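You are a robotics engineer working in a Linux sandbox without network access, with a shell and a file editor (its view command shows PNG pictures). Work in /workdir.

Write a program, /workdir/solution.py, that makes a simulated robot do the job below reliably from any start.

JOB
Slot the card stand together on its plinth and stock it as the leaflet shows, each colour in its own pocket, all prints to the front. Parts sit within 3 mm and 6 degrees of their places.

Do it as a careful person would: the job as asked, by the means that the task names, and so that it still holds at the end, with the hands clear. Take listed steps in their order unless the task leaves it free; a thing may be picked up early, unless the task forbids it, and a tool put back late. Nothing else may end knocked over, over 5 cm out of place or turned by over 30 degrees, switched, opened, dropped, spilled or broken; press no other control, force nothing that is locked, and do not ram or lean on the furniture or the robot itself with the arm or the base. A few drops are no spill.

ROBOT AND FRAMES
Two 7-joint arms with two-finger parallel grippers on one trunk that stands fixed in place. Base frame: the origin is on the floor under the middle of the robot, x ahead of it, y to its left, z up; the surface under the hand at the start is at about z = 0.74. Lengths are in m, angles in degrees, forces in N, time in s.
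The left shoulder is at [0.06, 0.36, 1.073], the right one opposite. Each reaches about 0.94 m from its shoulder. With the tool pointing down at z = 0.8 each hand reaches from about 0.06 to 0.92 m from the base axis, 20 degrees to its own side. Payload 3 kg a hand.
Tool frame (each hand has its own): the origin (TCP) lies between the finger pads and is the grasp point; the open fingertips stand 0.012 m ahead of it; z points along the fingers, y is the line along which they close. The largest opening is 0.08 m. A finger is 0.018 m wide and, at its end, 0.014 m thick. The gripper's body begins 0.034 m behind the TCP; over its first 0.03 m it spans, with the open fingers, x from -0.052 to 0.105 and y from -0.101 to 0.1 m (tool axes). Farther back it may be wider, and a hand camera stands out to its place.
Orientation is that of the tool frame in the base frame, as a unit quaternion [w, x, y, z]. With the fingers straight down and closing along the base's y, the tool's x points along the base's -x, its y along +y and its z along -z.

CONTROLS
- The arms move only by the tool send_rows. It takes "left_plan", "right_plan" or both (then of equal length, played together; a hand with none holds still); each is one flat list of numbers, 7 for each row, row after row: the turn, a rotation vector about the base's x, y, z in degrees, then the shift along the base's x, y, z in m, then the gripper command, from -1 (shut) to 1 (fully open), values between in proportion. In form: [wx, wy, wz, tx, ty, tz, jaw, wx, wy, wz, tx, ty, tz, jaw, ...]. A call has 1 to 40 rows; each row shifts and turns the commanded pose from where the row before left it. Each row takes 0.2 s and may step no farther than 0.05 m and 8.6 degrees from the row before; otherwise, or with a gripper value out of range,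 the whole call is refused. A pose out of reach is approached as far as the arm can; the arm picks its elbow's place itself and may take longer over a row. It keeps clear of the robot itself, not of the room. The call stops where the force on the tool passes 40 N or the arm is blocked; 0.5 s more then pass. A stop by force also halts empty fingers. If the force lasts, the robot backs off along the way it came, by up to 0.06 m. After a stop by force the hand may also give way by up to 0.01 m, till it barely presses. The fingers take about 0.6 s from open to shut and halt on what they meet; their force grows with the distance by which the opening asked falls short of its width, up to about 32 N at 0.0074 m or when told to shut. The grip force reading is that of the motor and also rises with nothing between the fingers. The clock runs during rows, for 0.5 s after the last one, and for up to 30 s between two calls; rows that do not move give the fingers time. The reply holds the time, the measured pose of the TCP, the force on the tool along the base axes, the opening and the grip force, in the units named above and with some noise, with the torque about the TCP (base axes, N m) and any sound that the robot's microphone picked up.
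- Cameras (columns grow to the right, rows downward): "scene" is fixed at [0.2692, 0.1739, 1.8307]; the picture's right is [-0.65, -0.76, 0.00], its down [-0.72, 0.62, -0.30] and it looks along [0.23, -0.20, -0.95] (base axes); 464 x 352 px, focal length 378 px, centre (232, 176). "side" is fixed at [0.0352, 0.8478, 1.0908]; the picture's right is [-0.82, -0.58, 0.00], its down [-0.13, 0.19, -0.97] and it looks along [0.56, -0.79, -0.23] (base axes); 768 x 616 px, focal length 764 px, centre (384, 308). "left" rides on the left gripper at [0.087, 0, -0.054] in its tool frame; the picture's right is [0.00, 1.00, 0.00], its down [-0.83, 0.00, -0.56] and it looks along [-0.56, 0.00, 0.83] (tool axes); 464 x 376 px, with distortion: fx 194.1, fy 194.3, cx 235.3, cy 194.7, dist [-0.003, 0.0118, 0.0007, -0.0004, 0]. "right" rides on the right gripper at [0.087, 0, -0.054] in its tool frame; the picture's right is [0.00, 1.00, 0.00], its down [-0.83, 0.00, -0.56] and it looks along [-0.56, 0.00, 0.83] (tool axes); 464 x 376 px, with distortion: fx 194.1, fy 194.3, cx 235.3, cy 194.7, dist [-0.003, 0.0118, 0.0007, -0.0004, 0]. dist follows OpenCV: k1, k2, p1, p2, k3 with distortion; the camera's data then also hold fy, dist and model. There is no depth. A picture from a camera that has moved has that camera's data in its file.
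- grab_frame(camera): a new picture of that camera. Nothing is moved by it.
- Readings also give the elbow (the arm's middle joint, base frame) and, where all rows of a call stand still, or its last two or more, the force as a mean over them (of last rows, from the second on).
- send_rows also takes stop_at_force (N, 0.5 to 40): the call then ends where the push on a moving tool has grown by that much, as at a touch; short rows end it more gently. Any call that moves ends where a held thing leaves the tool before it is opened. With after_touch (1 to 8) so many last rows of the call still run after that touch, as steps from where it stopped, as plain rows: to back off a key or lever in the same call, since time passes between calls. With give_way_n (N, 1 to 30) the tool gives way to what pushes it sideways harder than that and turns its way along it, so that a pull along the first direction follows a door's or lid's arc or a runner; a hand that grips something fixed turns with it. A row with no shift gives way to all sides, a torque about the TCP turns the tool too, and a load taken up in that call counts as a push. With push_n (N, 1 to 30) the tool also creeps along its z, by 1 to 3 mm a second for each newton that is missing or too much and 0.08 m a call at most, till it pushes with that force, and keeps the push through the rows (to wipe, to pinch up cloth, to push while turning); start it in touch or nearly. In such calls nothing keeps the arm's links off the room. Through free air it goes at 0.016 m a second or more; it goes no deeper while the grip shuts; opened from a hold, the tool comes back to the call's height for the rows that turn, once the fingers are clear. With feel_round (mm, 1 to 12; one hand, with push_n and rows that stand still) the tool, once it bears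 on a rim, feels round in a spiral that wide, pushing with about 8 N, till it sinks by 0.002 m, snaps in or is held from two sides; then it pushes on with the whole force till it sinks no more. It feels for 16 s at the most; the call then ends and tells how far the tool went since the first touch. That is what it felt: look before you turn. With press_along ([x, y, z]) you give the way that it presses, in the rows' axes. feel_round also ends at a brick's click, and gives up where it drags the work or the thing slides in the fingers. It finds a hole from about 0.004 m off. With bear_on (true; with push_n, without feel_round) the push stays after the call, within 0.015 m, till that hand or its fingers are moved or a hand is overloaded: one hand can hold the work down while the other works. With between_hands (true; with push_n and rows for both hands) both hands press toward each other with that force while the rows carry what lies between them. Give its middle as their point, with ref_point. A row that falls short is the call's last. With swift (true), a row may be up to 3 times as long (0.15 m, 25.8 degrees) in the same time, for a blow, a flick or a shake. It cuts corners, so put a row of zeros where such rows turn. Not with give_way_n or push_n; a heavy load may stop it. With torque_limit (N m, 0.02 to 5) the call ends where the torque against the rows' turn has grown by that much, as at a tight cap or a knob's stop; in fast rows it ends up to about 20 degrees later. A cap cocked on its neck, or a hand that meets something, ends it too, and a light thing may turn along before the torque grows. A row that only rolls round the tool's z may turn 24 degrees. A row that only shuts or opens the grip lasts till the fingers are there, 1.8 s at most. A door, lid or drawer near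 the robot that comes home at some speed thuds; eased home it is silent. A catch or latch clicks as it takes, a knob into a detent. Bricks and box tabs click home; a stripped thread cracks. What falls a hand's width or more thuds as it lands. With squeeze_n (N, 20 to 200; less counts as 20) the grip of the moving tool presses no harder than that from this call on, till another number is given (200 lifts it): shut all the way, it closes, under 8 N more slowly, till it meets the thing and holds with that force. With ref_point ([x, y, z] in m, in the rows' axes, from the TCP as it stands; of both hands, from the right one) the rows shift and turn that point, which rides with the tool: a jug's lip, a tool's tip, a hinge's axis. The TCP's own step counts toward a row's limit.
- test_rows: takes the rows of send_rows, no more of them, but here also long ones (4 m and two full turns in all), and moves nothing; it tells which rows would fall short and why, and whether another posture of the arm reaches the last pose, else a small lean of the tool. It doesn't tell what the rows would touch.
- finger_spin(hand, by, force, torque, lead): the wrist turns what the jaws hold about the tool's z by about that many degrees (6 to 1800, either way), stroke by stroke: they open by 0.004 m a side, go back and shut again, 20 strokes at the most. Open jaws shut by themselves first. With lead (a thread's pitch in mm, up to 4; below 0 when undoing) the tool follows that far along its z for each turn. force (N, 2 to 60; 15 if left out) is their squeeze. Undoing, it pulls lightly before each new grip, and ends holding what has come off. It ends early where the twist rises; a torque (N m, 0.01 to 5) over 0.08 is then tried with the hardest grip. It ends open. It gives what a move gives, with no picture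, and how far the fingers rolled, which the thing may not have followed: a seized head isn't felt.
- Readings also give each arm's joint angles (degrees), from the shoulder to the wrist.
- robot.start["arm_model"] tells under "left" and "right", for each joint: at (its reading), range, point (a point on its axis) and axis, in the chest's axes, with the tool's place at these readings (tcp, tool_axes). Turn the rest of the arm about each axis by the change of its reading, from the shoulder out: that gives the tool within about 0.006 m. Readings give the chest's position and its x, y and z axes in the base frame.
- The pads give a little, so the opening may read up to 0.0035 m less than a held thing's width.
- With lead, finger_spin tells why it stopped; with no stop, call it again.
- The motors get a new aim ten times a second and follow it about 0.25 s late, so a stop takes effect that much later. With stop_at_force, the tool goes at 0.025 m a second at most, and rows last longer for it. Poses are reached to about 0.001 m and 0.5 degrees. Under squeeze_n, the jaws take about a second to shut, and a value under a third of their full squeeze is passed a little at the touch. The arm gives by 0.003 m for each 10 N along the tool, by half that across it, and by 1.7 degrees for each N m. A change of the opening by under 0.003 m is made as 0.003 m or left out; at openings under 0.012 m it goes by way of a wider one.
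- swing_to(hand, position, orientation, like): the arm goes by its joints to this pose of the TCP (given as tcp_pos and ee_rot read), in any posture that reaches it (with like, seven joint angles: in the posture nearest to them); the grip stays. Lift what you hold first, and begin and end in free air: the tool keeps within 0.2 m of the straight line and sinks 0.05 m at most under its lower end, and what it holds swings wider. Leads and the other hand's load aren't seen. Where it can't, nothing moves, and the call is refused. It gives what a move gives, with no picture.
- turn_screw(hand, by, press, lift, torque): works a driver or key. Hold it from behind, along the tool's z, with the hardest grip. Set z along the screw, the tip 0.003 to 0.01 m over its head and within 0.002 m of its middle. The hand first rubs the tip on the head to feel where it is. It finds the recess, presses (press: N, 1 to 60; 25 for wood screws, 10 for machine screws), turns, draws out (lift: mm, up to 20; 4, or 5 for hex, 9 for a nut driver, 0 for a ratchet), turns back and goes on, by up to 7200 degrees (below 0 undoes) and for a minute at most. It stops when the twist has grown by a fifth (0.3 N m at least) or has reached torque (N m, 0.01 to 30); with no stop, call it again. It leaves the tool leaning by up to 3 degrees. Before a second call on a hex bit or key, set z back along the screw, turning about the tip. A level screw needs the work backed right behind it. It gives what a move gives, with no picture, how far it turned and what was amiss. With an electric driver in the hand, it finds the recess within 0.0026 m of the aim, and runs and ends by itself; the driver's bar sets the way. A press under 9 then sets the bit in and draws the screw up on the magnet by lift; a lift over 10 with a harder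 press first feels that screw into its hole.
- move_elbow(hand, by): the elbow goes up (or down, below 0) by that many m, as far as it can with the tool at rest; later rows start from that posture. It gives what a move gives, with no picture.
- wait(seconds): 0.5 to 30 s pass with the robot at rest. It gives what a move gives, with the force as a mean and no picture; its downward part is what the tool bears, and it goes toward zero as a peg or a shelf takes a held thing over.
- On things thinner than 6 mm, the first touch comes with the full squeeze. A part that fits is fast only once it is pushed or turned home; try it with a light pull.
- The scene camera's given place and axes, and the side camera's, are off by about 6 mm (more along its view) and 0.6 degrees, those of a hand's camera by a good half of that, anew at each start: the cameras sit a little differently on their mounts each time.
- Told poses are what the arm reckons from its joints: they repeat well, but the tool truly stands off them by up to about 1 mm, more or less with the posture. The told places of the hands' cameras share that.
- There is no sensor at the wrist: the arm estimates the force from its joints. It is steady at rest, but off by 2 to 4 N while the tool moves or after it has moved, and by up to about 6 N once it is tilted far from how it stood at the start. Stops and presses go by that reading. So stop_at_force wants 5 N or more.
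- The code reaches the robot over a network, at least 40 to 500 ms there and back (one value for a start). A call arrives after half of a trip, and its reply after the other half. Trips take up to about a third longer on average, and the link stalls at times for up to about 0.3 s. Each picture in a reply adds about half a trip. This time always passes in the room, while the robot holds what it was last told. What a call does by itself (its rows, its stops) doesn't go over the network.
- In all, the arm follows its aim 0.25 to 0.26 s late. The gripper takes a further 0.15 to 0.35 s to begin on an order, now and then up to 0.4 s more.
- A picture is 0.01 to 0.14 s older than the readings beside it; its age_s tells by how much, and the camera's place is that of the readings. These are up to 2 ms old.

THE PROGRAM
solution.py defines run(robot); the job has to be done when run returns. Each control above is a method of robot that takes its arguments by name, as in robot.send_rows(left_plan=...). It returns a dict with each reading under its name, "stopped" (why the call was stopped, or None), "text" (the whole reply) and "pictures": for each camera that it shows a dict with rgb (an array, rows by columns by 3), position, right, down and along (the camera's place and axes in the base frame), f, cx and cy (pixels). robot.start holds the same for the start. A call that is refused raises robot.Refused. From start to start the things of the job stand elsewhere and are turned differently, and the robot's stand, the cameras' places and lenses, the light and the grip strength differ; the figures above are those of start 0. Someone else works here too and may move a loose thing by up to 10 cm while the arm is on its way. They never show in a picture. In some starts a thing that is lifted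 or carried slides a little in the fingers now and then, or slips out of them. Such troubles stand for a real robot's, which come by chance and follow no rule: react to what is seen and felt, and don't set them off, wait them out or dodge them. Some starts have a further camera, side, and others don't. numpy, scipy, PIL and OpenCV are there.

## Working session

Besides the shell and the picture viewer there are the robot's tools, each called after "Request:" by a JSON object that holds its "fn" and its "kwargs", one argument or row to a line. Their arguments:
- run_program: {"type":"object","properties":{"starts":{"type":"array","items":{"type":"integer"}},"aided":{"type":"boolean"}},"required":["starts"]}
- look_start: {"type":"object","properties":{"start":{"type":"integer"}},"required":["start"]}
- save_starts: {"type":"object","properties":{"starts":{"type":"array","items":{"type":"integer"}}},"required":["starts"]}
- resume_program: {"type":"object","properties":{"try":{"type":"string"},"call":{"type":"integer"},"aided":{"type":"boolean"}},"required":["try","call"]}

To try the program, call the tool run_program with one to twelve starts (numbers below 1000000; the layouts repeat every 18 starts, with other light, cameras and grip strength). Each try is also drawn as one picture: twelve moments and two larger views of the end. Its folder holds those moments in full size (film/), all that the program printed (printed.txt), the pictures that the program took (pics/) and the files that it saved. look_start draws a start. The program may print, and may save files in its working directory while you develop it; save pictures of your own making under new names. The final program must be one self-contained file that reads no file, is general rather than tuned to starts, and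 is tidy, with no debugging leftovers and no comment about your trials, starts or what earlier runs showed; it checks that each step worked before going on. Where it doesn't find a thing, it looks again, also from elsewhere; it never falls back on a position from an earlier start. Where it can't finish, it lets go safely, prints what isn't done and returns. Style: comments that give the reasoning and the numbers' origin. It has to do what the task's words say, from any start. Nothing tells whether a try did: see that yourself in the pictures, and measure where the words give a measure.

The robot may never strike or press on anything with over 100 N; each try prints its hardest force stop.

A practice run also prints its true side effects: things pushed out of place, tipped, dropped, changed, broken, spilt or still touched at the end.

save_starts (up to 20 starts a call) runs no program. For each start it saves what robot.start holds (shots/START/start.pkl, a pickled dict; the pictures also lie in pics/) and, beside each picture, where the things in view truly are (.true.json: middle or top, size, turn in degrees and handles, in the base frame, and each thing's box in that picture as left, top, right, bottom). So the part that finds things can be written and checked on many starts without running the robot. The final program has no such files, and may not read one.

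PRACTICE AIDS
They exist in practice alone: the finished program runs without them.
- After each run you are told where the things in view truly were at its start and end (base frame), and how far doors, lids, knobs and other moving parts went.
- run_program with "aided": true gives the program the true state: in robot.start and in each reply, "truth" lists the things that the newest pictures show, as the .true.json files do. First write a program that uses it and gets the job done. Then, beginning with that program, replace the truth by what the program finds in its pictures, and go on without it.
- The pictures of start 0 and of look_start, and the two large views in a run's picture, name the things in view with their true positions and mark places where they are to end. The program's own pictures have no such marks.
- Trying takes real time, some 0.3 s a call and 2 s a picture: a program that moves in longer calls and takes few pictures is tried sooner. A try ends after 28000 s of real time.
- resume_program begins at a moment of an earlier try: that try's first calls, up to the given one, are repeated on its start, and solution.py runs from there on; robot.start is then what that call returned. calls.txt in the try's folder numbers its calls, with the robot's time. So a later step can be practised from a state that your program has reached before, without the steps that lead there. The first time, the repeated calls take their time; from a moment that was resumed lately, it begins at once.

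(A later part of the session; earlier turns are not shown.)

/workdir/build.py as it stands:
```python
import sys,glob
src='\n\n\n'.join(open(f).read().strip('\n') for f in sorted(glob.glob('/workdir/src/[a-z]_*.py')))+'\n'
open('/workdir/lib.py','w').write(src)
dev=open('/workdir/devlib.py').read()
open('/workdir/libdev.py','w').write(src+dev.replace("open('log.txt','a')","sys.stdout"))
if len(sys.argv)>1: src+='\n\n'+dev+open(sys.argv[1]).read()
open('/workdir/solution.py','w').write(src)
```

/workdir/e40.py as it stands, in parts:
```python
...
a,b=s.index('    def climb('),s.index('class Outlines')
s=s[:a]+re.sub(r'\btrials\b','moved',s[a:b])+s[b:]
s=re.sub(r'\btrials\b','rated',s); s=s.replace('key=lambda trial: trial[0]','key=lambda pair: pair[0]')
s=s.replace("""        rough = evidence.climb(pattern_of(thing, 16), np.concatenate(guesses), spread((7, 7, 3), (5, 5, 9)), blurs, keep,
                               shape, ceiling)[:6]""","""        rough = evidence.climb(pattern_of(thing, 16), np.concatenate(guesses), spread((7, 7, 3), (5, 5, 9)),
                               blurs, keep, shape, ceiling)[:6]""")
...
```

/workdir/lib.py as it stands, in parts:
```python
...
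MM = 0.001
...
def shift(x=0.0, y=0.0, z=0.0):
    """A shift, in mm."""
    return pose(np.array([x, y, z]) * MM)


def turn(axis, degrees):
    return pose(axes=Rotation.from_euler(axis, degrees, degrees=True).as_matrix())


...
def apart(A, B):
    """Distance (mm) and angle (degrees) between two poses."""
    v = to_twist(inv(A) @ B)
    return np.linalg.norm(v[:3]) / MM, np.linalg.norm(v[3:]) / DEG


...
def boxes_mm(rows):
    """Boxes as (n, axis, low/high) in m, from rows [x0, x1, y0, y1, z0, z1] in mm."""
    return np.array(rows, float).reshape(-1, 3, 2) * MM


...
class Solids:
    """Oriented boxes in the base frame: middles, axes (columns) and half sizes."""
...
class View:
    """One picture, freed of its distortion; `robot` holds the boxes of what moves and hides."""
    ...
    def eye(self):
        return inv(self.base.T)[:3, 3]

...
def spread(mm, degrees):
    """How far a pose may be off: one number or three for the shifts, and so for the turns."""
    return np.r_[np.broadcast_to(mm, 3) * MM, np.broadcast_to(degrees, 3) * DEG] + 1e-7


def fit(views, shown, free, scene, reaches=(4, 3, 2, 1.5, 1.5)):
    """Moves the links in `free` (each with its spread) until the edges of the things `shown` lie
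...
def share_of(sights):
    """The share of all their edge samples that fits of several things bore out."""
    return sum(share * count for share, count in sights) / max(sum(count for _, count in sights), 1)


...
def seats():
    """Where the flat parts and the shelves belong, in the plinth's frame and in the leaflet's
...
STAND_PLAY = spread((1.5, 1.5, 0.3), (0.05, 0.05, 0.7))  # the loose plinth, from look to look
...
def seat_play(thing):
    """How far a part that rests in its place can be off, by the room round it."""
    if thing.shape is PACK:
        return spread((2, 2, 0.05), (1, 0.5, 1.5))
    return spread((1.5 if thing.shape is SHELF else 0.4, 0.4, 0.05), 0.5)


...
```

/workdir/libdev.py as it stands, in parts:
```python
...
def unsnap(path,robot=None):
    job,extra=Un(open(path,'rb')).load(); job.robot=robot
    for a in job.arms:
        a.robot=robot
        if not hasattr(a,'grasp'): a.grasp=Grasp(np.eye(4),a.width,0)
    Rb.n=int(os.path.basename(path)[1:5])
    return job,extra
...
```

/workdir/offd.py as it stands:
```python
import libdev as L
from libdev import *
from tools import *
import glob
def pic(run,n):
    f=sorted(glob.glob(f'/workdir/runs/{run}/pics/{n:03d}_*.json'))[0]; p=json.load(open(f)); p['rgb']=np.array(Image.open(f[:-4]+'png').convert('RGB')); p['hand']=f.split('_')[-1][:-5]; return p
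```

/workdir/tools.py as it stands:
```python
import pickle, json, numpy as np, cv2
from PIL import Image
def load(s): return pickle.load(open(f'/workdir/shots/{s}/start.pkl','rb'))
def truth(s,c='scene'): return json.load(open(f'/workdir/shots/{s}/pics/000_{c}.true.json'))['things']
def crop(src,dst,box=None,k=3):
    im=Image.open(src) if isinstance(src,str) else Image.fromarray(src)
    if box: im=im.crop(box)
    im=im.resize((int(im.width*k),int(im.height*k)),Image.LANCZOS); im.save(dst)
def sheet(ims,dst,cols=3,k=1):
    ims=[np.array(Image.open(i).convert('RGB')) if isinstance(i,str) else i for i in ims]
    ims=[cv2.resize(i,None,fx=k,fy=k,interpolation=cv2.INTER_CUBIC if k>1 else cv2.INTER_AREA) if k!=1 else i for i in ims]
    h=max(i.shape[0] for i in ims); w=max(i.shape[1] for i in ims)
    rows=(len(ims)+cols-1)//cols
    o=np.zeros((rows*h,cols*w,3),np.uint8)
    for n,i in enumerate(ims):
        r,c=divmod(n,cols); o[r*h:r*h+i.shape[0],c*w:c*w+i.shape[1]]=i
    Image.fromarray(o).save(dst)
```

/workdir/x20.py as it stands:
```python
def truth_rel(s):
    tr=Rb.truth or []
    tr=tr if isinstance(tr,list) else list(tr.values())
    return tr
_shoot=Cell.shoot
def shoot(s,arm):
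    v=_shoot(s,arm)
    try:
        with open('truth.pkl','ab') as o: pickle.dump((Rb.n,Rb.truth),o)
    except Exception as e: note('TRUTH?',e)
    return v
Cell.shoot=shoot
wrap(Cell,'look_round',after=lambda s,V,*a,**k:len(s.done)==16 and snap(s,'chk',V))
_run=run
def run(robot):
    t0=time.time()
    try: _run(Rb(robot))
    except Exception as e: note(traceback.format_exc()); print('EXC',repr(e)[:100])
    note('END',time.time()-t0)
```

```bash
cd /workdir && cat src/g_cell.py
```

```text
# ---------------------------------------------------------------- moving and looking with both arms

TABLE_BOX = boxes_mm([[200, 2000, -2000, 2000, 0, TABLE / MM]])
CAMERA_BOX = boxes_mm([[-30, 30] * 3])
OWN_PALM = boxes_mm([[-44, 30, -101, 101, -60, -32]])  # what a hand's camera sees of its palm


def hand_boxes(gap):
    return np.r_[PALM, finger_boxes(gap)]


def back(T, mm):
    """The tool drawn back along its fingers."""
    return T @ shift(z=-mm)


def viewing(point, yaw, tilt, distance, aside=12):
    """The tool pose whose camera has the point `aside` degrees off its axis, clear of the fingers."""
    tool = turn("z", yaw) @ turn("y", tilt) @ DOWN
    sight = (tool @ CAMERA @ turn("x", aside))[:3, 2]
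    return pose(point - sight * distance - put(tool, CAMERA[:3, 3])) @ tool


@functools.lru_cache(maxsize=None)
def viewings(distance):
    """Tool poses that look at the origin. From a tilt of 30 degrees on the camera looks away from
    its own hand, and so gets close to things that the other hand is busy with."""
    return np.array([viewing(np.zeros(3), yaw, tilt, distance + more, aside) for yaw in range(-180, 180, 20)
                     for tilt, aside in ((-30, 10), (-15, 12), (0, 12), (15, 12), (30, 22), (45, 24), (57, 24))
                     for more in (0, 0.03, 0.06, 0.1, 0.14, 0.19)])


def in_picture(tools, points):
    """For each tool pose, which points its camera has in view past the open fingers."""
    local = np.einsum("nji,nmj->nmi", tools[:, :3, :3], points - tools[:, None, :3, 3])
    x, y, z = np.moveaxis(put(inv(CAMERA), local), -1, 0)
    own = Solids([(np.r_[OWN_PALM, finger_boxes(80)], np.eye(4))]).hide(local.reshape(-1, 3), CAMERA[:3, 3])
    return (abs(x) < 1.05 * z) & (abs(y) < 0.85 * z) & ~own.reshape(z.shape)  # the lens less a margin


class Cell:
    """The robot in its scene."""

    def __init__(self, robot):
        self.robot, self.readings, self.scene = robot, dict(robot.start), Scene()
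        self.left, self.right = self.arms = [Arm(robot, name, self.readings) for name in HANDS]
        self.unseen = 0     # mm: how tall a thing can be that has not been found yet
        self.setbacks = []  # arms and tool poses that did not work out
        self.fixtures = [(CAMERA_BOX, pose(picture["position"]))
                         for name, picture in robot.start["pictures"].items() if name not in HANDS]
        self.parking = {arm: self._parking(arm) for arm in self.arms}
        self.parked = {arm: arm.model.solve(self.parking[arm])[0][0] for arm in self.arms}

    def _parking(self, arm):
        """Swung out to its own side, as far as the fixed cameras leave room."""
        for swing in (65, 55, 45, 35):
            tool = pose([*arm.model.points[0, :2], 1.1]) @ turn("z", swing * arm.model.side) @ shift(400) @ DOWN
            if self.room_to_things(arm, arm.model.solve(tool)[0], Solids(self.fixtures))[0] > 30:
                break
        return tool

    def other(self, arm):
        return self.left if arm is self.right else self.right

    def load(self, arm):
        return next((thing for thing in self.scene.things if thing.parent is arm), None)

    def standing(self, *but):
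        return [(np.r_[RACK.boxes, RACK_POSTS] if thing.shape is RACK else thing.shape.boxes, thing.T)
                for thing in self.scene.known(*but) if thing.parent not in self.arms]

    def obstacles(self, *but):
        return Solids([(TABLE_BOX, shift(z=self.unseen))] + self.fixtures + self.standing(*but))

    def dislike(self, arm, tools):
        """A cost for tool poses within about 30 mm and 15 degrees of a setback."""
        return sum(4 * np.exp(-np.linalg.norm((tools - tool)[:, :3] * [3, 3, 3, 30], axis=(1, 2)))
                   for which, tool in self.setbacks if which is arm)

    def room_to_things(self, arm, postures, obstacles):
        """How far (mm) the arm, its hand and its load stay from the obstacles."""
        tools, load = arm.model.chain(postures)[0], self.load(arm)
        balls, radii = arm.model.balls(postures)
        room = np.minimum(obstacles.clearance(hand_boxes(arm.gap if load else 80), tools),
                          (obstacles.to_points(balls).min(2) - radii).min(1))
        return (np.minimum(room, obstacles.clearance(load.shape.hull, tools @ load.local)) if load else room) / MM

    def room_between(self, arm, postures, other_posture, but=None):
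        """How far (mm) the arm in each posture stays from the other arm in one posture, beyond
        the 40 mm that the robot itself insists on. Their loads count, but for one that is to change hands."""
        other, load = self.other(arm), self.load(arm)
        tools, other_tool = arm.model.chain(postures)[0], other.model.chain(other_posture)[0][0]
        balls, radii = arm.model.balls(postures)
        other_balls = other.model.balls(other_posture)[0][0]
        other_hand = Solids([(hand_boxes(80), other_tool)] + [
            (thing.shape.hull, other_tool @ thing.local) for thing in self.scene.known(but) if thing.parent is other])
        seen_from_tool = np.einsum("nji,nbj->nbi", tools[:, :3, :3], other_balls - tools[:, None, :3, 3])
        rooms = [(np.linalg.norm(balls[:, :, None] - other_balls, axis=3) - radii[:, None] - radii).min((1, 2)),
                 (other_hand.to_points(balls).min(2) - radii).min(1),
                 (Solids([(hand_boxes(80), np.eye(4))]).to_points(seen_from_tool).min(2) - radii).min(1),
                 other_hand.clearance(hand_boxes(80), tools, 0.08)]
        if load:
            rooms.append(other_hand.clearance(load.shape.hull, tools @ load.local) + 0.03)
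        return np.min(rooms, 0) / MM - 40

    def _route(self, arm, goal, posture):
        """Up, across by the joints, and down again, as low as is clear: two postures, or None."""
        lifts = np.array([0, 25, 55, 90, 130, 180, 240])
        obstacles, other_posture, ends = self.obstacles(), self.other(arm).joints, []
        for T, seed in ((arm.aim, arm.joints), (goal, posture)):
            postures, reach = arm.model.solve([raised(T, lift) for lift in lifts], seed)
            to_other = self.room_between(arm, postures, other_posture)
            free = (reach > 0) & (to_other > min(0, to_other[0]) - 6) | (lifts == 0)
            ends.append(postures[:np.argmin(np.r_[free, False])])
        for i, j in sorted(np.ndindex(len(ends[0]), len(ends[1])), key=lambda ij: sum(lifts[list(ij)])):
            shares = np.linspace(0, 1, int(abs(ends[0][i] - ends[1][j]).max() / (2 * DEG)) + 5)
            path = ends[0][i] + (ends[1][j] - ends[0][i]) * shares[:, None]
            # The joints lag unevenly at speed, so the way needs more room than its ends.
            tcp = arm.model.chain(path)[0][:, :3, 3]
            away = np.linalg.norm(tcp[:, None] - tcp[[0, -1]], axis=2).min(1) / MM
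            needed = np.minimum(8 + away / 4, 25)
            to_other = self.room_between(arm, path, other_posture)
            if ((self.room_to_things(arm, path, obstacles) > needed).all()
                    and (to_other > np.minimum(needed - 20, to_other[0] - 3 + away / 4)).all()):
                return raised(arm.aim, lifts[i]), path, raised(goal, lifts[j])
        return None

    def _swing(self, arm, path, goal):
        """swing_to keeps to the direct way only if that strays little, so long ways are halved."""
        tools = arm.model.chain(path)[0]
        tcp, half = tools[:, :3, 3], len(path) // 2
        stray = np.linalg.norm(tcp - np.linspace(tcp[0], tcp[-1], len(tcp)), axis=1).max()
        if len(path) > 8 and (stray > 0.12 or tcp[:, 2].min() < tcp[[0, -1], 2].min() - 0.03):
            self._swing(arm, path[:half + 1], tools[half])
            self._swing(arm, path[half:], goal)
        elif not arm.swing(goal, path[-1]):
            # swing_to keeps farther from the other arm's base than rows do.
            arm.line(*tools[3:-1:3], goal, step=20)

    def go(self, arm, goal, posture=None):
        """Through free air to a pose, in a posture near the given one. Says whether there was a way."""
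        postures, reach = arm.model.solve(goal, posture)
        route = reach[0] > 0 and self._route(arm, goal, postures[0])
        if not route:
            return False
        (up, path, above), arm.came_from = route, arm.joints
        try:
            if apart(arm.aim, up)[0] > 1:
                arm.line(up, step=25)
            self._swing(arm, path, above)
            if apart(above, goal)[0] > 1:
                arm.line(goal)
        except NoWay:
            return False
        return True

    def go_round(self, arm, goal, posture=None):
        """Like go, but if need be by open space. Out of a corner there may be only the way that it came by."""
        if self.go(arm, goal, posture):
            return True
        if not self.go(arm, self.ready(arm)) and self.room_to_things(arm, arm.came_from, self.obstacles())[0] > 12:
            self.go(arm, arm.model.chain(arm.came_from)[0][0], arm.came_from)
            self.go(arm, self.ready(arm))
        return self.go(arm, goal, posture)

    def travel(self, arm, goal, onward=None):
        """Like go_round, but if need be the other arm makes way.
        The posture is one from which the arm can go straight on to `onward`, and up again."""
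        other, onward = self.other(arm), goal if onward is None else onward
        posture = arm.model.solve(onward)[0][0]
        ahead = arm.model.solve([goal, onward, raised(onward, 130)], posture)[0]
        if self.room_between(arm, ahead, other.joints).min() > 15 and self.go(arm, goal, posture):
            return
        if not (self.is_parked(other) or self.go_round(other, self.parking[other])):
            for each in (arm, other):  # this arm may be what bars the other one's way
                self.go_round(each, self.parking[each])
        if not self.go_round(arm, goal, posture):
            raise NoWay(f"there is no free way for the {arm.name} hand")

    @staticmethod
    def ready(arm):
        return pose([0.45, 0.36 * arm.model.side, 1.1]) @ DOWN

    def is_parked(self, arm):
        return apart(arm.tool, self.parking[arm])[0] < 20

    def park(self, arm):
        if not self.is_parked(arm):
            self.travel(arm, self.parking[arm])

    def shoot(self, arm):
        """A picture from a hand's camera."""
        other, wider = self.other(arm), np.array([-2, 2]) * MM
        balls, radii = other.model.balls(other.joints)
        robot = Solids([(np.r_[OWN_PALM, finger_boxes(arm.gap) + wider], arm.tool),
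                        (hand_boxes(other.gap) + 1.5 * wider, other.tool)]
                       + [(np.tile([-0.8 * r, 0.8 * r], (1, 3, 1)), pose(p)) for p, r in zip(balls[0], radii)])
        return View(self.robot.grab_frame(camera=arm.name)["pictures"][arm.name], arm.mount, robot)

    def viewpoints(self, arm, points, distance, merit=None, beside=()):
        """Tool poses to see the points from, the best first. `merit` rates the directions from
        them to the camera, and `beside` lists postures that the other arm is going to take."""
        middle = points.mean(0)
        tools = pose(middle) @ viewings(distance)
        postures, reach = arm.model.solve(tools)
        obstacles, some = self.obstacles(), np.nonzero(reach > 8)[0]
        if len(some):
            some = some[self.room_to_things(arm, postures[some], obstacles) > 22]
        for posture in [*beside, self.parked[self.other(arm)]]:
            if len(some):
                some = some[self.room_between(arm, postures[some], posture) > 5]
        if len(some):  # from under the other arm's shoulder there would be no way up and out
            above = arm.model.solve(raised(tools[some], 90), postures[some])[0]
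            some = some[self.room_between(arm, above, self.parked[self.other(arm)]) > 0]
        hiding = Solids(self.standing() + [(hand_boxes(30), self.other(arm).model.chain(posture)[0][0])
                                           for posture in beside[:1]])
        scores = []
        for i, seen in zip(some, in_picture(tools[some], points)):
            sight = put(tools[i], CAMERA[:3, 3]) - middle
            seen &= ~hiding.hide(points, middle + sight)
            effort = abs(postures[i] - arm.joints).max() / np.pi + max(0, 25 - reach[i]) / 50
            scores.append(2 * seen.mean() - 5 * np.linalg.norm(sight) - 0.4 * effort
                          + (merit(sight / np.linalg.norm(sight)) if merit else 0))
        return tools[some[np.argsort(self.dislike(arm, tools[some]) - np.array(scores))]]

    def look_at(self, arm, points, distance, merit=None, beside=()):
        """A picture of the points. With `beside`, the other arm is busy and stays where it is."""
        for rank, tool in enumerate(self.viewpoints(arm, points, distance, merit, beside)[:40]):
            try:
                if rank == 0 and not len(beside):
                    self.travel(arm, tool)
                elif not (self.go_round if rank % 8 == 7 else self.go)(arm, tool):
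                    continue
            except NoWay:
                continue
            except Bump:
                self.setbacks.append((arm, tool))
                raise
            if arm.opening < 80 and not self.load(arm):
                arm.jaws(80)
            return self.shoot(arm)
        raise NoWay(f"the {arm.name} camera cannot get a view")

    def look_round(self, arm, points, distance, count, merit=lambda d: 0, beside=()):
        """Several views, from directions as far apart as the arm allows."""
        views, sights = [], []

        def novelty(d):
            return merit(d) + 1.5 * min([np.linalg.norm(d - sight) for sight in sights] + [0.9])

        for _ in range(count):
            views.append(self.look_at(arm, points, distance, novelty, beside))
            sight = views[-1].eye - points.mean(0)
            sights.append(sight / np.linalg.norm(sight))
        return views


def outline(thing, T=None):
    """Points just off a thing's surface, to judge how much of it a camera would see."""
    points, normals = thing.shape.skin(45)
    return put(thing.T if T is None else T, points + np.sign(normals) * MM)
```

Request:
{"fn": "run_program", "kwargs": {
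  "starts": [182],
  "aided": true
}}

```text
start 182: the program ran to its end; ended at 1263 s after 648 calls; force stops 0; side effects: none; picture: runs/065_start182/film.png
truly, at the start (base frame, m): card stand plinth middle [0.618, -0.04, 0.748], turned -95.0 degrees; price sign middle [0.48, 0.283, 0.77], turned -70.0 degrees; low cross board middle [0.522, 0.298, 0.777], turned -70.0 degrees; cross board middle [0.564, 0.314, 0.792], turned -70.0 degrees; cross board middle [0.607, 0.329, 0.792], turned -70.0 degrees; tall cross board middle [0.649, 0.344, 0.797], turned -70.0 degrees; stepped cheek middle [0.691, 0.359, 0.802], turned -70.0 degrees; stepped cheek middle [0.734, 0.374, 0.802], turned -70.0 degrees; pocket shelf middle [0.455, -0.375, 0.778], turned -86.0 degrees; pocket shelf middle [0.504, -0.31, 0.778], turned -90.0 degrees; pocket shelf middle [0.572, -0.337, 0.778], turned -94.0 degrees; note card pack middle [0.796, -0.441, 0.79], turned -54.0 degrees; note card pack middle [0.804, -0.347, 0.79], turned 29.0 degrees; note card pack middle [0.622, -0.366, 0.798], turned -90.0 degrees; note card pack middle [0.813, -0.219, 0.768], turned 50.0 degrees; note card pack middle [0.678, -0.254, 0.798], turned -90.0 degrees
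truly, at the end (base frame, m): card stand plinth middle [0.618, -0.041, 0.748], turned -95.0 degrees; price sign middle [0.544, -0.034, 0.767], turned -95.0 degrees; low cross board middle [0.575, -0.037, 0.787], turned -95.0 degrees; cross board middle [0.611, -0.04, 0.802], turned -95.0 degrees; cross board middle [0.646, -0.044, 0.832], turned -95.0 degrees; tall cross board middle [0.682, -0.047, 0.867], turned -96.0 degrees; stepped cheek middle [0.622, -0.112, 0.799], turned -5.0 degrees; stepped cheek middle [0.635, 0.028, 0.799], turned -5.0 degrees; pocket shelf middle [0.629, -0.042, 0.842], turned 85.0 degrees; pocket shelf middle [0.665, -0.046, 0.872], turned -96.0 degrees; pocket shelf middle [0.592, -0.039, 0.812], turned -95.0 degrees; note card pack middle [0.597, 0.004, 0.837], turned -97.0 degrees; note card pack middle [0.589, -0.084, 0.837], turned -97.0 degrees; note card pack middle [0.634, 0.0, 0.867], turned -97.0 degrees; note card pack middle [0.625, -0.086, 0.867], turned -96.0 degrees; note card pack middle [0.668, -0.003, 0.897], turned -96.0 degrees
The stand is built and stocked.
```

```bash
cd /workdir && cp final_e42.py solution.py && grep -nE "ADVANCE|REL|CENTRE|TAPS|TROUBLE|MISPL" runs/065_start182/log.txt | sed -E 's/ eye.*//' | awk '/shelf|pack|MISPL/' | cut -c1-140 | head -90
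```

```text
303:[251] ADVANCE shelf 2
338:[275]    REL shelf 2 [ 0.56 -0.49 96.42 -0.38  0.12  0.29]
343:[279]    REL shelf 2 [ 0.65 -1.71 42.26 -1.24 -0.19 -0.06]
349:[285]    REL shelf 2 [ 0.48  0.08  0.   -0.18 -0.06 -0.13]
350:[285] ADVANCE shelf 3
385:[313]    REL shelf 3 [ 0.44 -0.09 86.26  0.74  0.14 -0.12]
389:[317]    REL shelf 3 [ 0.01 -1.6  43.13 -0.14  0.31 -0.08]
395:[323]    REL shelf 3 [ 0.15  0.2   0.01 -0.02 -0.05 -0.16]
396:[323] ADVANCE shelf 1
427:[346]    REL shelf 1 [-0.59  0.45 86.04  0.96 -0.07  0.17]
431:[350]    REL shelf 1 [-0.04 -1.3  42.73  0.57  0.03  0.29]
437:[356]    REL shelf 1 [ 0.06 -0.28  0.    0.15 -0.13 -0.03]
492:[390] ADVANCE pink pack
533:[419]    REL pink pack [-1.67 -0.33 80.87  0.05  0.08  1.  ]
538:[423]    REL pink pack [ 0.05 -1.53 37.93  0.11  0.16  0.68]
544:[429]    REL pink pack [ 1.02 -0.39 -0.   -0.1  -0.16 -1.37]
548:[429] ADVANCE yellow pack
584:[453]    REL yellow pack [-0.46 -0.57 80.74  0.26  0.35  1.48]
589:[457]    REL yellow pack [ 0.   -1.83 37.52 -0.1  -0.13  0.46]
595:[463]    REL yellow pack [ 1.26  0.45  0.   -0.18 -0.41 -1.64]
599:[463] ADVANCE blue pack
640:[491]    REL blue pack [-0.58 -0.84 81.71  0.2   0.19  1.14]
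645:[495]    REL blue pack [-0.92 -1.51 37.74 -0.72  1.16  0.49]
651:[501]    REL blue pack [ 0.9   0.9  -0.    0.11 -0.37 -1.08]
655:[501] ADVANCE red pack
690:[527] ADVANCE red pack
725:[552]    REL red pack [-1.48 -0.74 81.12 -0.15  0.35  1.28]
730:[556]    REL red pack [-0.11 -1.37 38.14 -0.27  0.12 -0.16]
737:[562]    REL red pack [-0.47 -0.29  0.04 -0.63 -0.39  0.48]
741:[562] ADVANCE purple pack
777:[587]    REL purple pack [-1.   -0.52 92.31 -0.19  0.74  1.25]
781:[591]    REL purple pack [ 0.3  -1.49 38.16 -0.12 -0.11 -0.04]
787:[597]    REL purple pack [ 0.16 -0.87  0.01 -0.22  0.06 -0.04]
791:[597] ADVANCE green pack
828:[625]    REL green pack [-1.1  -0.4  92.48  0.08  0.44 -0.2 ]
833:[629]    REL green pack [-0.64 -1.49 37.   -0.19  0.65 -0.06]
839:[635]    REL green pack [ 0.08 -1.18  0.01 -0.18 -0.56  0.03]
865:[646] MISPLACED []
```

```bash
cd /workdir && wc -l runs/064_start182/calls.txt && sed -n 1,5p runs/064_start182/calls.txt | cut -c1-200 && ls runs/064_start182/pics | grep png | tail -90 | tr '\n' ' ' && cat runs/064_start182/printed.txt
```

```text
735 runs/064_start182/calls.txt
1 1.4 s send_rows
2 4.3 s swing_to
3 6.4 s swing_to
4 8.5 s send_rows
5 10.4 s swing_to
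461_right.png 465_right.png 477_right.png 481_left.png 482_right.png 483_left.png 486_right.png 487_left.png 492_right.png 493_left.png 501_right.png 502_left.png 507_right.png 509_right.png 512_right.png 522_right.png 525_left.png 526_right.png 527_left.png 530_right.png 531_left.png 536_right.png 537_left.png 543_right.png 545_right.png 547_right.png 549_right.png 560_right.png 565_left.png 566_right.png 567_left.png 570_right.png 571_left.png 576_right.png 577_left.png 584_right.png 585_left.png 591_right.png 593_right.png 595_right.png 604_right.png 610_right.png 612_right.png 614_right.png 626_right.png 632_right.png 636_right.png 638_right.png 643_right.png 652_right.png 659_right.png 662_right.png 665_right.png 675_right.png 679_left.png 680_right.png 681_left.png 684_right.png 685_left.png 690_right.png 691_left.png 694_right.png 696_right.png 698_right.png 700_right.png 702_right.png 705_right.png 707_right.png 709_right.png 720_right.png 722_right.png 725_right.png 728_right.png 730_right.png 735_right.png 742_right.png 748_right.png 750_right.png 753_right.png 755_right.png 763_right.png 767_left.png 768_right.png 769_left.png 772_right.png 773_left.png 778_right.png 779_left.png 786_left.png 792_right.png The stand is built and stocked.
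```

```bash
cd /workdir && ls runs/065_start182/*.pkl | tail -8 && python - <<'EOF'
import glob,numpy as np,cv2
fs=sorted(glob.glob('/workdir/runs/064_start182/pics/*.png'))
print(len(fs), [f.split('/')[-1][:-4] for f in fs[-14:]])
ims=[]
for f in fs[-12:]:
    im=cv2.imread(f); im=cv2.resize(im,(464,376)); cv2.putText(im,f.split('/')[-1],(5,20),0,.6,(0,0,255),2); ims.append(im)
cv2.imwrite('/workdir/v/a.png',np.vstack([np.hstack(ims[i:i+4]) for i in (0,4,8)]))
EOF
```

```text
runs/065_start182/s0607_i_greenpack.pkl
runs/065_start182/s0625_m_greenpack.pkl
runs/065_start182/s0629_m_greenpack.pkl
runs/065_start182/s0635_m_greenpack.pkl
runs/065_start182/s0640_chk.pkl
runs/065_start182/s0646_chk.pkl
runs/065_start182/s0646_end.pkl
runs/065_start182/truth.pkl
228 ['748_right', '750_right', '753_right', '755_right', '763_right', '767_left', '768_right', '769_left', '772_right', '773_left', '778_right', '779_left', '786_left', '792_right']
```

View /workdir/v/a.png

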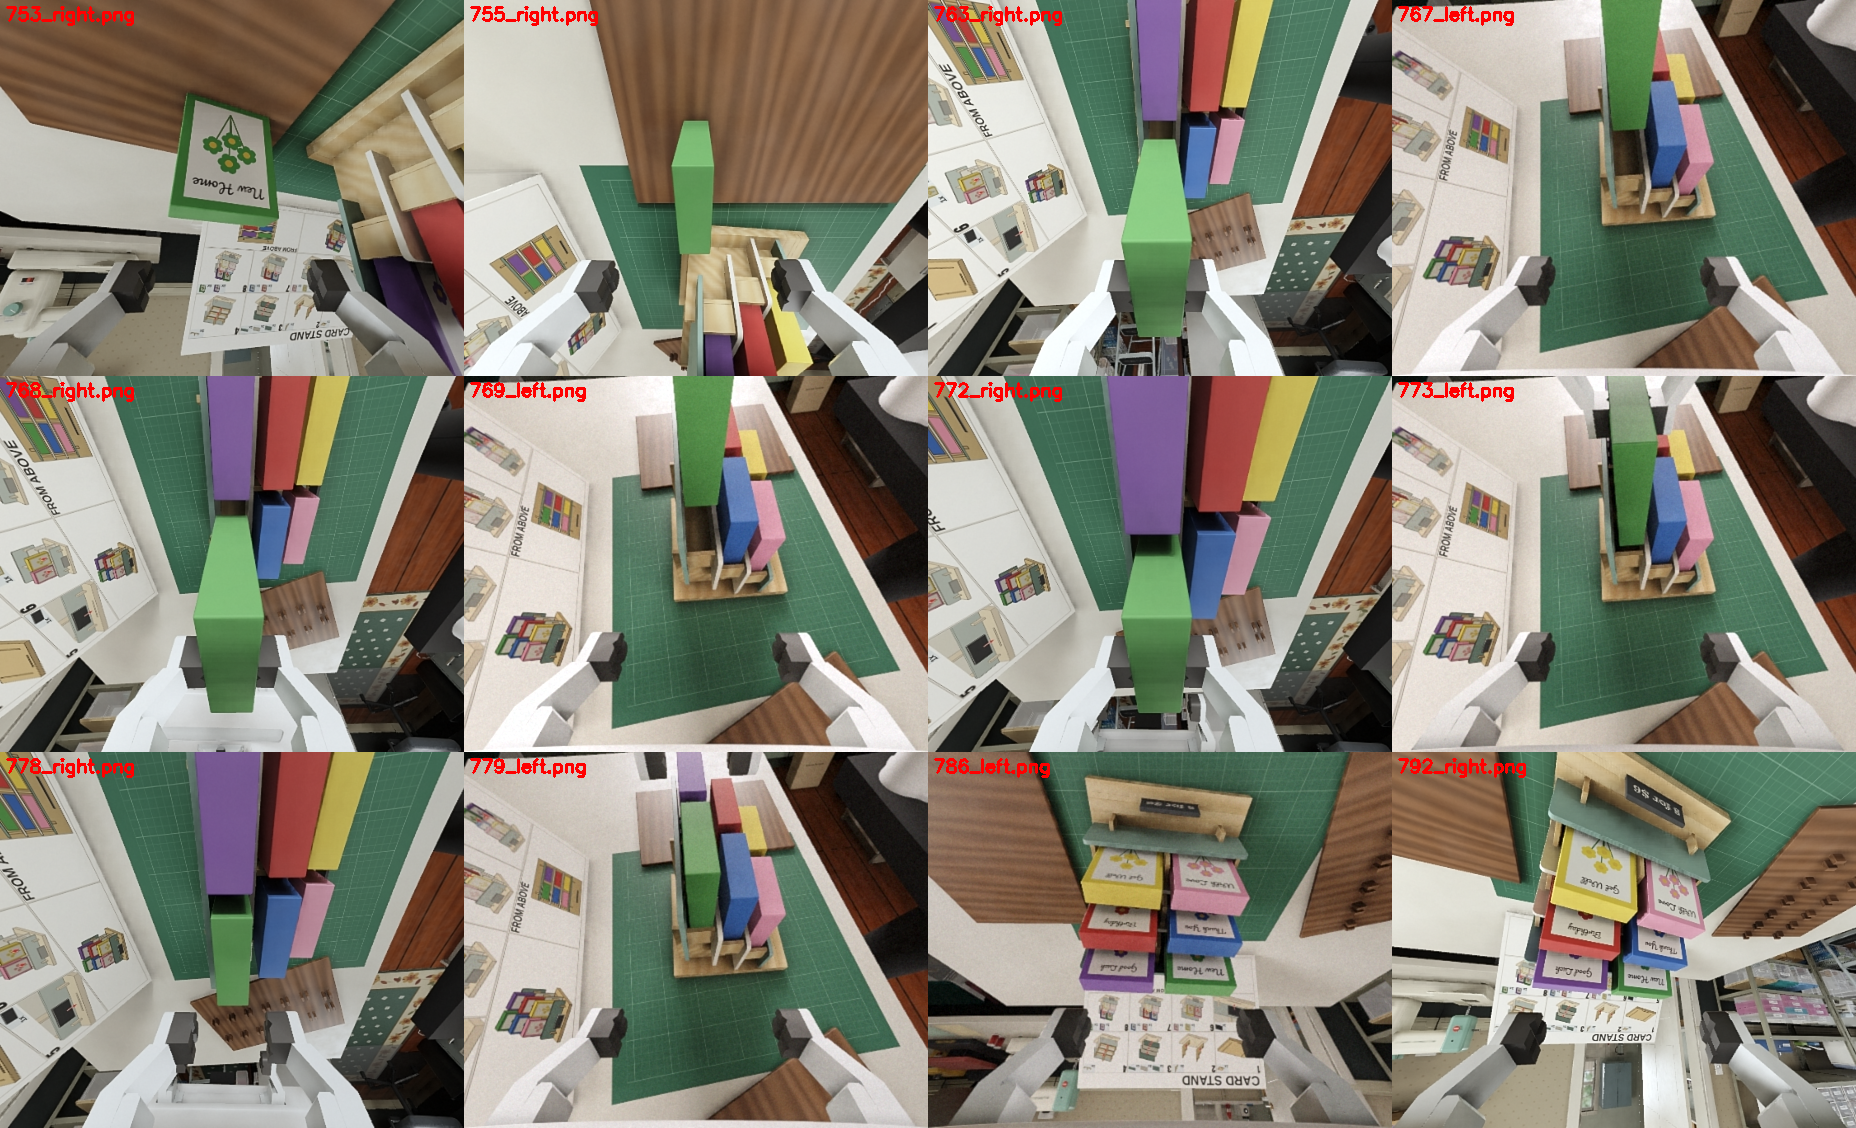

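```bash
cd /workdir && cat > t40.py <<'EOF'
from offd import *
L.note=lambda *a:None
job,V=unsnap('/workdir/runs/065_start182/s0646_chk.pkl')
S=job.scene; run='064_start182'
fs=sorted(glob.glob(f'/workdir/runs/{run}/pics/*.png'))
ims=[]
sel=[f for f in fs if 270<=int(f.split('/')[-1][:3])<=440]
print([f.split('/')[-1][:-4] for f in sel])
for f in sel[:40]:
    im=cv2.imread(f); im=cv2.resize(im,(232,188)); cv2.putText(im,f.split('/')[-1][:-4],(5,15),0,.5,(0,0,255),1); ims.append(im)
while len(ims)%8: ims.append(ims[0]*0)
cv2.imwrite('/workdir/v/a.png',np.vstack([np.hstack(ims[i:i+8]) for i in range(0,len(ims),8)]))
EOF
python t40.py
```

```text
['271_left', '275_right', '276_left', '277_right', '280_left', '281_right', '285_left', '286_right', '297_left', '298_right', '301_right', '303_right', '306_right', '317_right', '322_left', '323_right', '324_left', '327_right', '328_left', '334_right', '335_left', '342_right', '343_left', '347_right', '351_right', '354_right', '365_right', '370_left', '371_right', '372_left', '375_right', '376_left', '381_right', '382_left', '388_right', '390_right', '392_right', '401_right', '404_left', '405_right', '406_left', '410_right', '411_left', '416_right', '417_left', '422_right', '424_right', '433_right', '437_left', '438_right', '439_left']
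```

View /workdir/v/a.png

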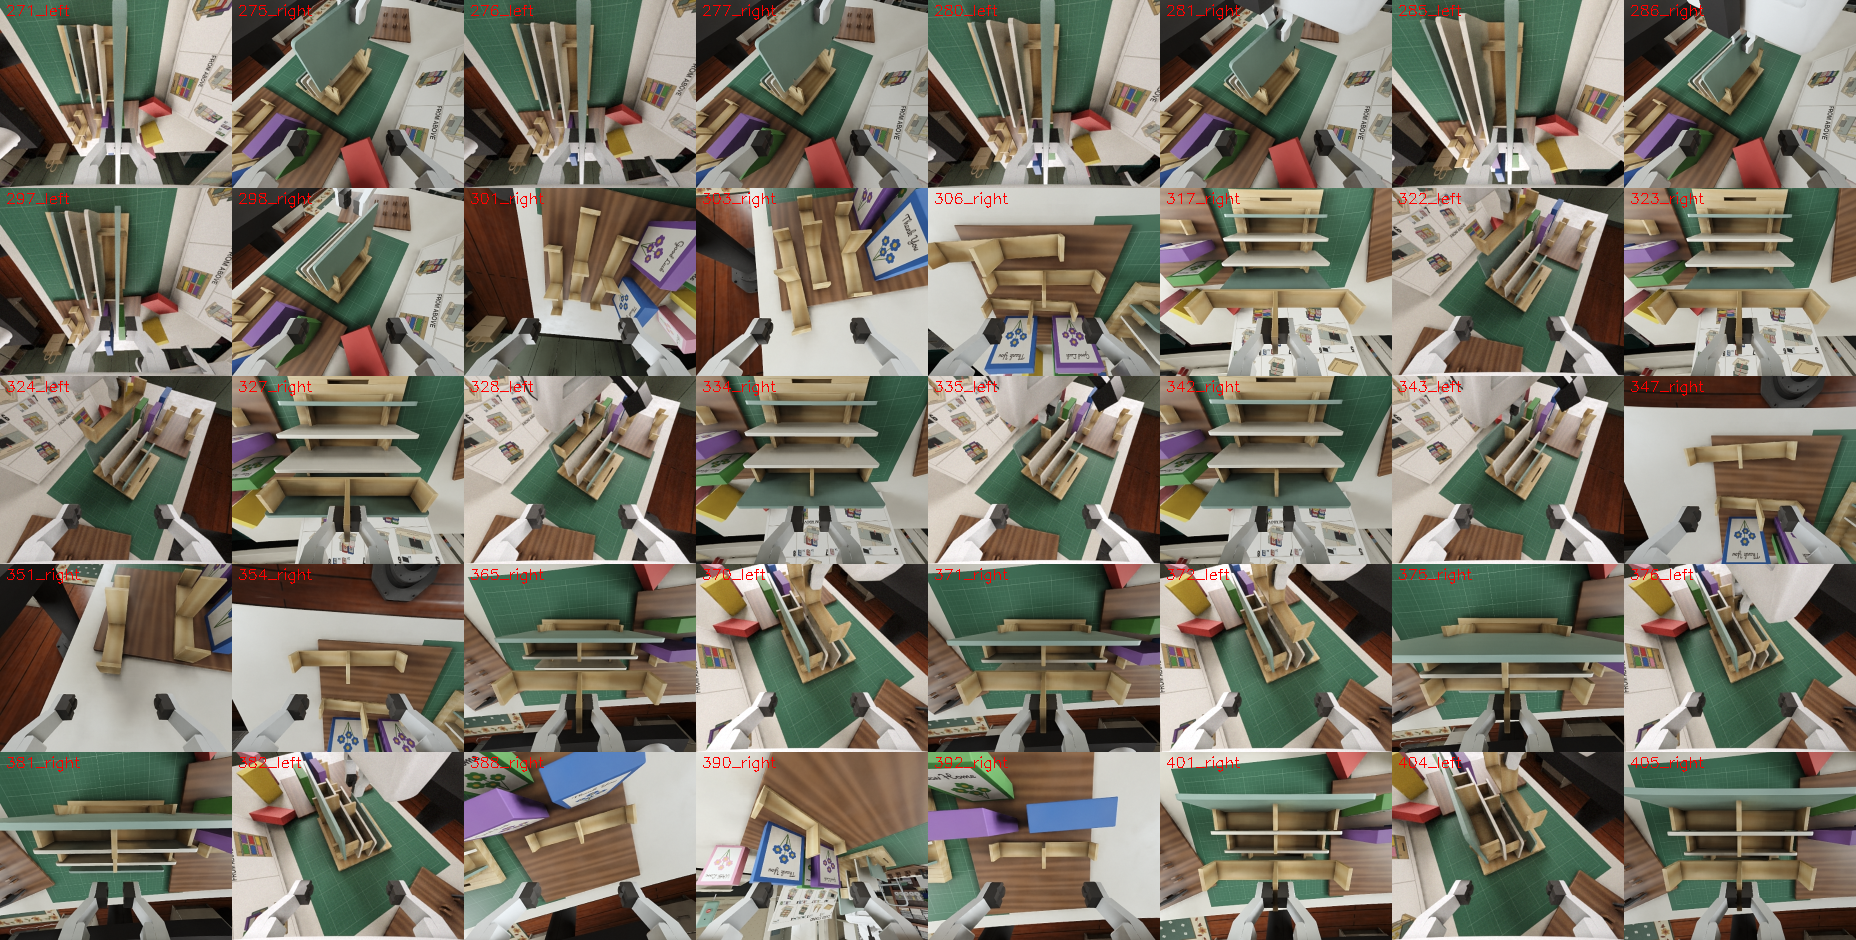

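```bash
cd /workdir && cat > t40.py <<'EOF'
from offd import *
L.note=lambda *a:None
job,V=unsnap('/workdir/runs/065_start182/s0646_chk.pkl')
S=job.scene; run='064_start182'; P=S.plinth
st=seats()
sh=sorted(S.shelves,key=lambda t:-t.local[1,3]); rear=sh[0]
flat=S.cheeks+S.boards
for t,seat in job.done: t.local=min((seat,seat@turn('z',180)),key=lambda T:apart(T,t.local)[1])
L0=rear.local.copy(); P0=P.local.copy()
none=Solids([(boxes_mm([[0,1,0,1,0,1]]),np.eye(4))])
def view(n):
    p=pic(run,n); return View(p,getattr(job,p['hand']).mount,none)
order=[t for t,_ in job.done]
pk={t.colour:t for t in S.packs}
for ns,extra in (((334,335),[]),((342,343),[]),((371,372),[]),((381,382),[sh[1]]),((416,417),sh[1:]),((401,405),[sh[1]]),((536,537),sh[1:]+[pk['pink']]),((584,585),sh[1:]+[pk['pink'],pk['yellow']]),((690,691),sh[1:]+[pk[c] for c in('pink','yellow','blue','red')]),((767,769),sh[1:]+[pk[c] for c in('pink','yellow','blue','red','purple')]),((778,779),sh[1:]+S.packs)):
    vs=[view(n) for n in ns]; out=[]
    for x0 in (0,3,-3,6,-6):
        P.local=P0.copy(); rear.local=shift(x0)@L0
        for v in vs: v.stand.local=np.eye(4)
        things=[P]+flat+[rear]+extra
        r=fit(vs,things,{P:STAND_PLAY,rear:seat_play(rear),**{v.stand:spread(1,.15) for v in vs[1:]}},things)
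        out.append('%5.1f(%.2f/%d)'%(rear.local[0,3]/MM,*r[rear]))
    print(ns,*out,'base %.2f'%share_of([r[t] for t in [P]+flat]))
EOF
python t40.py; sed -n '/^30[0-9] /p;/^31[0-9] /p' runs/064_start182/calls.txt | tr '\n' ';'; ls runs/064_start182/pics | grep png | awk -F_ '$1>=440&&$1<=792' | tr '\n' ' ' | sed 's/.png//g'
```

```text
(334, 335)  -1.1(0.97/159)   4.0(0.65/159)  -1.1(0.97/159)   4.0(0.67/159)  -6.0(0.66/162) base 0.94
(342, 343)  -0.9(0.98/162)   4.1(0.69/163)  -1.0(0.98/162)   4.2(0.70/163)  -6.0(0.70/165) base 0.94
(371, 372)  -1.0(0.89/163)   3.8(0.63/165)  -1.0(0.90/163)   3.9(0.64/164)  -5.9(0.62/160) base 0.77
(381, 382)  -0.0(0.97/203)   4.8(0.64/202)  -0.1(0.96/203)   5.0(0.65/202)  -4.8(0.65/200) base 0.97
(416, 417)   0.3(0.90/311)   5.3(0.62/318)   0.3(0.90/312)   5.3(0.64/326)  -4.6(0.65/327) base 0.97
(401, 405)   0.4(0.96/248)   5.3(0.65/258)   0.4(0.96/251)   5.4(0.65/258)  -4.5(0.63/257) base 0.78
(536, 537)  -0.7(0.92/205)   4.0(0.63/217)  -0.7(0.92/205)   4.2(0.65/209)  -5.5(0.62/204) base 0.86
(584, 585)  -0.6(0.95/153)   4.3(0.72/160)  -0.6(0.95/153)   4.7(0.63/159)  -5.4(0.71/156) base 0.88
(690, 691)  -1.1(0.98/132)   3.7(0.60/127)  -1.2(0.98/126)   3.9(0.66/137)  -5.7(0.59/145) base 0.97
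(767, 769)   3.2(0.77/88)   3.6(0.78/91)  -2.3(0.54/101)   4.0(0.78/92)  -8.5(0.47/102) base 0.95
(778, 779)  -1.4(0.63/19)   3.5(0.80/15)  -2.0(0.65/20)   3.9(0.86/14)  -5.3(0.30/20) base 0.97
300 556.4 s send_rows;301 557.9 s send_rows;302 558.2 s grab_frame;303 558.6 s grab_frame;304 562.1 s send_rows;305 564.4 s swing_to;306 566.5 s send_rows;307 566.8 s grab_frame;308 569.3 s send_rows;309 571.4 s swing_to;310 571.7 s grab_frame;311 575.5 s swing_to;312 576.9 s send_rows;313 577.2 s grab_frame;314 579.5 s send_rows;315 580.8 s send_rows;316 583.2 s send_rows;317 584.5 s send_rows;318 586.3 s send_rows;319 589.4 s swing_to;443_right 444_left 449_right 450_left 452_right 457_right 459_right 461_right 465_right 477_right 481_left 482_right 483_left 486_right 487_left 492_right 493_left 501_right 502_left 507_right 509_right 512_right 522_right 525_left 526_right 527_left 530_right 531_left 536_right 537_left 543_right 545_right 547_right 549_right 560_right 565_left 566_right 567_left 570_right 571_left 576_right 577_left 584_right 585_left 591_right 593_right 595_right 604_right 610_right 612_right 614_right 626_right 632_right 636_right 638_right 643_right 652_right 659_right 662_right 665_right 675_right 679_left 680_right 681_left 684_right 685_left 690_right 691_left 694_right 696_right 698_right 700_right 702_right 705_right 707_right 709_right 720_right 722_right 725_right 728_right 730_right 735_right 742_right 748_right 750_right 753_right 755_right 763_right 767_left 768_right 769_left 772_right 773_left 778_right 779_left 786_left 792_right 
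```

```bash
cd /workdir && python - <<'EOF'
import glob,numpy as np,cv2
fs=sorted(glob.glob('/workdir/runs/064_start182/pics/*.png'))
sel=[f for f in fs if 690<=int(f.split('/')[-1][:3])<=750]
ims=[]
for f in sel:
    im=cv2.imread(f); im=cv2.resize(im,(371,300)); cv2.putText(im,f.split('/')[-1][:-4],(5,15),0,.5,(0,0,255),1); ims.append(im)
while len(ims)%5: ims.append(ims[0]*0)
cv2.imwrite('/workdir/v/a.png',np.vstack([np.hstack(ims[i:i+5]) for i in range(0,len(ims),5)]))
EOF
awk '$1>=648&&$1<=700' runs/064_start182/calls.txt | awk '{printf "%s %s %s; ",$1,$2,substr($4,1,5)}'
```

```text
648 1356.6 grab_; 649 1359.5 swing; 650 1359.8 grab_; 651 1363.5 swing; 652 1363.8 grab_; 653 1366.6 send_; 654 1367.8 send_; 655 1370.4 send_; 656 1372.2 send_; 657 1373.8 send_; 658 1376.9 swing; 659 1378.9 swing; 660 1380.8 send_; 661 1385.0 swing; 662 1387.4 send_; 663 1387.7 grab_; 664 1389.1 send_; 665 1389.6 grab_; 666 1391.1 send_; 667 1394.5 send_; 668 1394.8 grab_; 669 1396.4 send_; 670 1400.7 send_; 671 1401.1 grab_; 672 1403.7 send_; 673 1404.0 grab_; 674 1405.8 send_; 675 1412.6 send_; 676 1414.1 send_; 677 1415.8 send_; 678 1416.0 grab_; 679 1419.5 send_; 680 1420.9 send_; 681 1422.1 send_; 682 1424.2 send_; 683 1425.6 send_; 684 1427.2 send_; 685 1427.5 grab_; 686 1431.9 send_; 687 1434.4 swing; 688 1436.8 send_; 689 1438.6 send_; 690 1438.9 grab_; 691 1442.8 swing; 692 1443.1 grab_; 693 1449.0 swing; 694 1450.4 send_; 695 1450.7 grab_; 696 1455.9 swing; 697 1456.2 grab_; 698 1459.4 send_; 699 1460.6 send_; 700 1463.0 send_; 
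```

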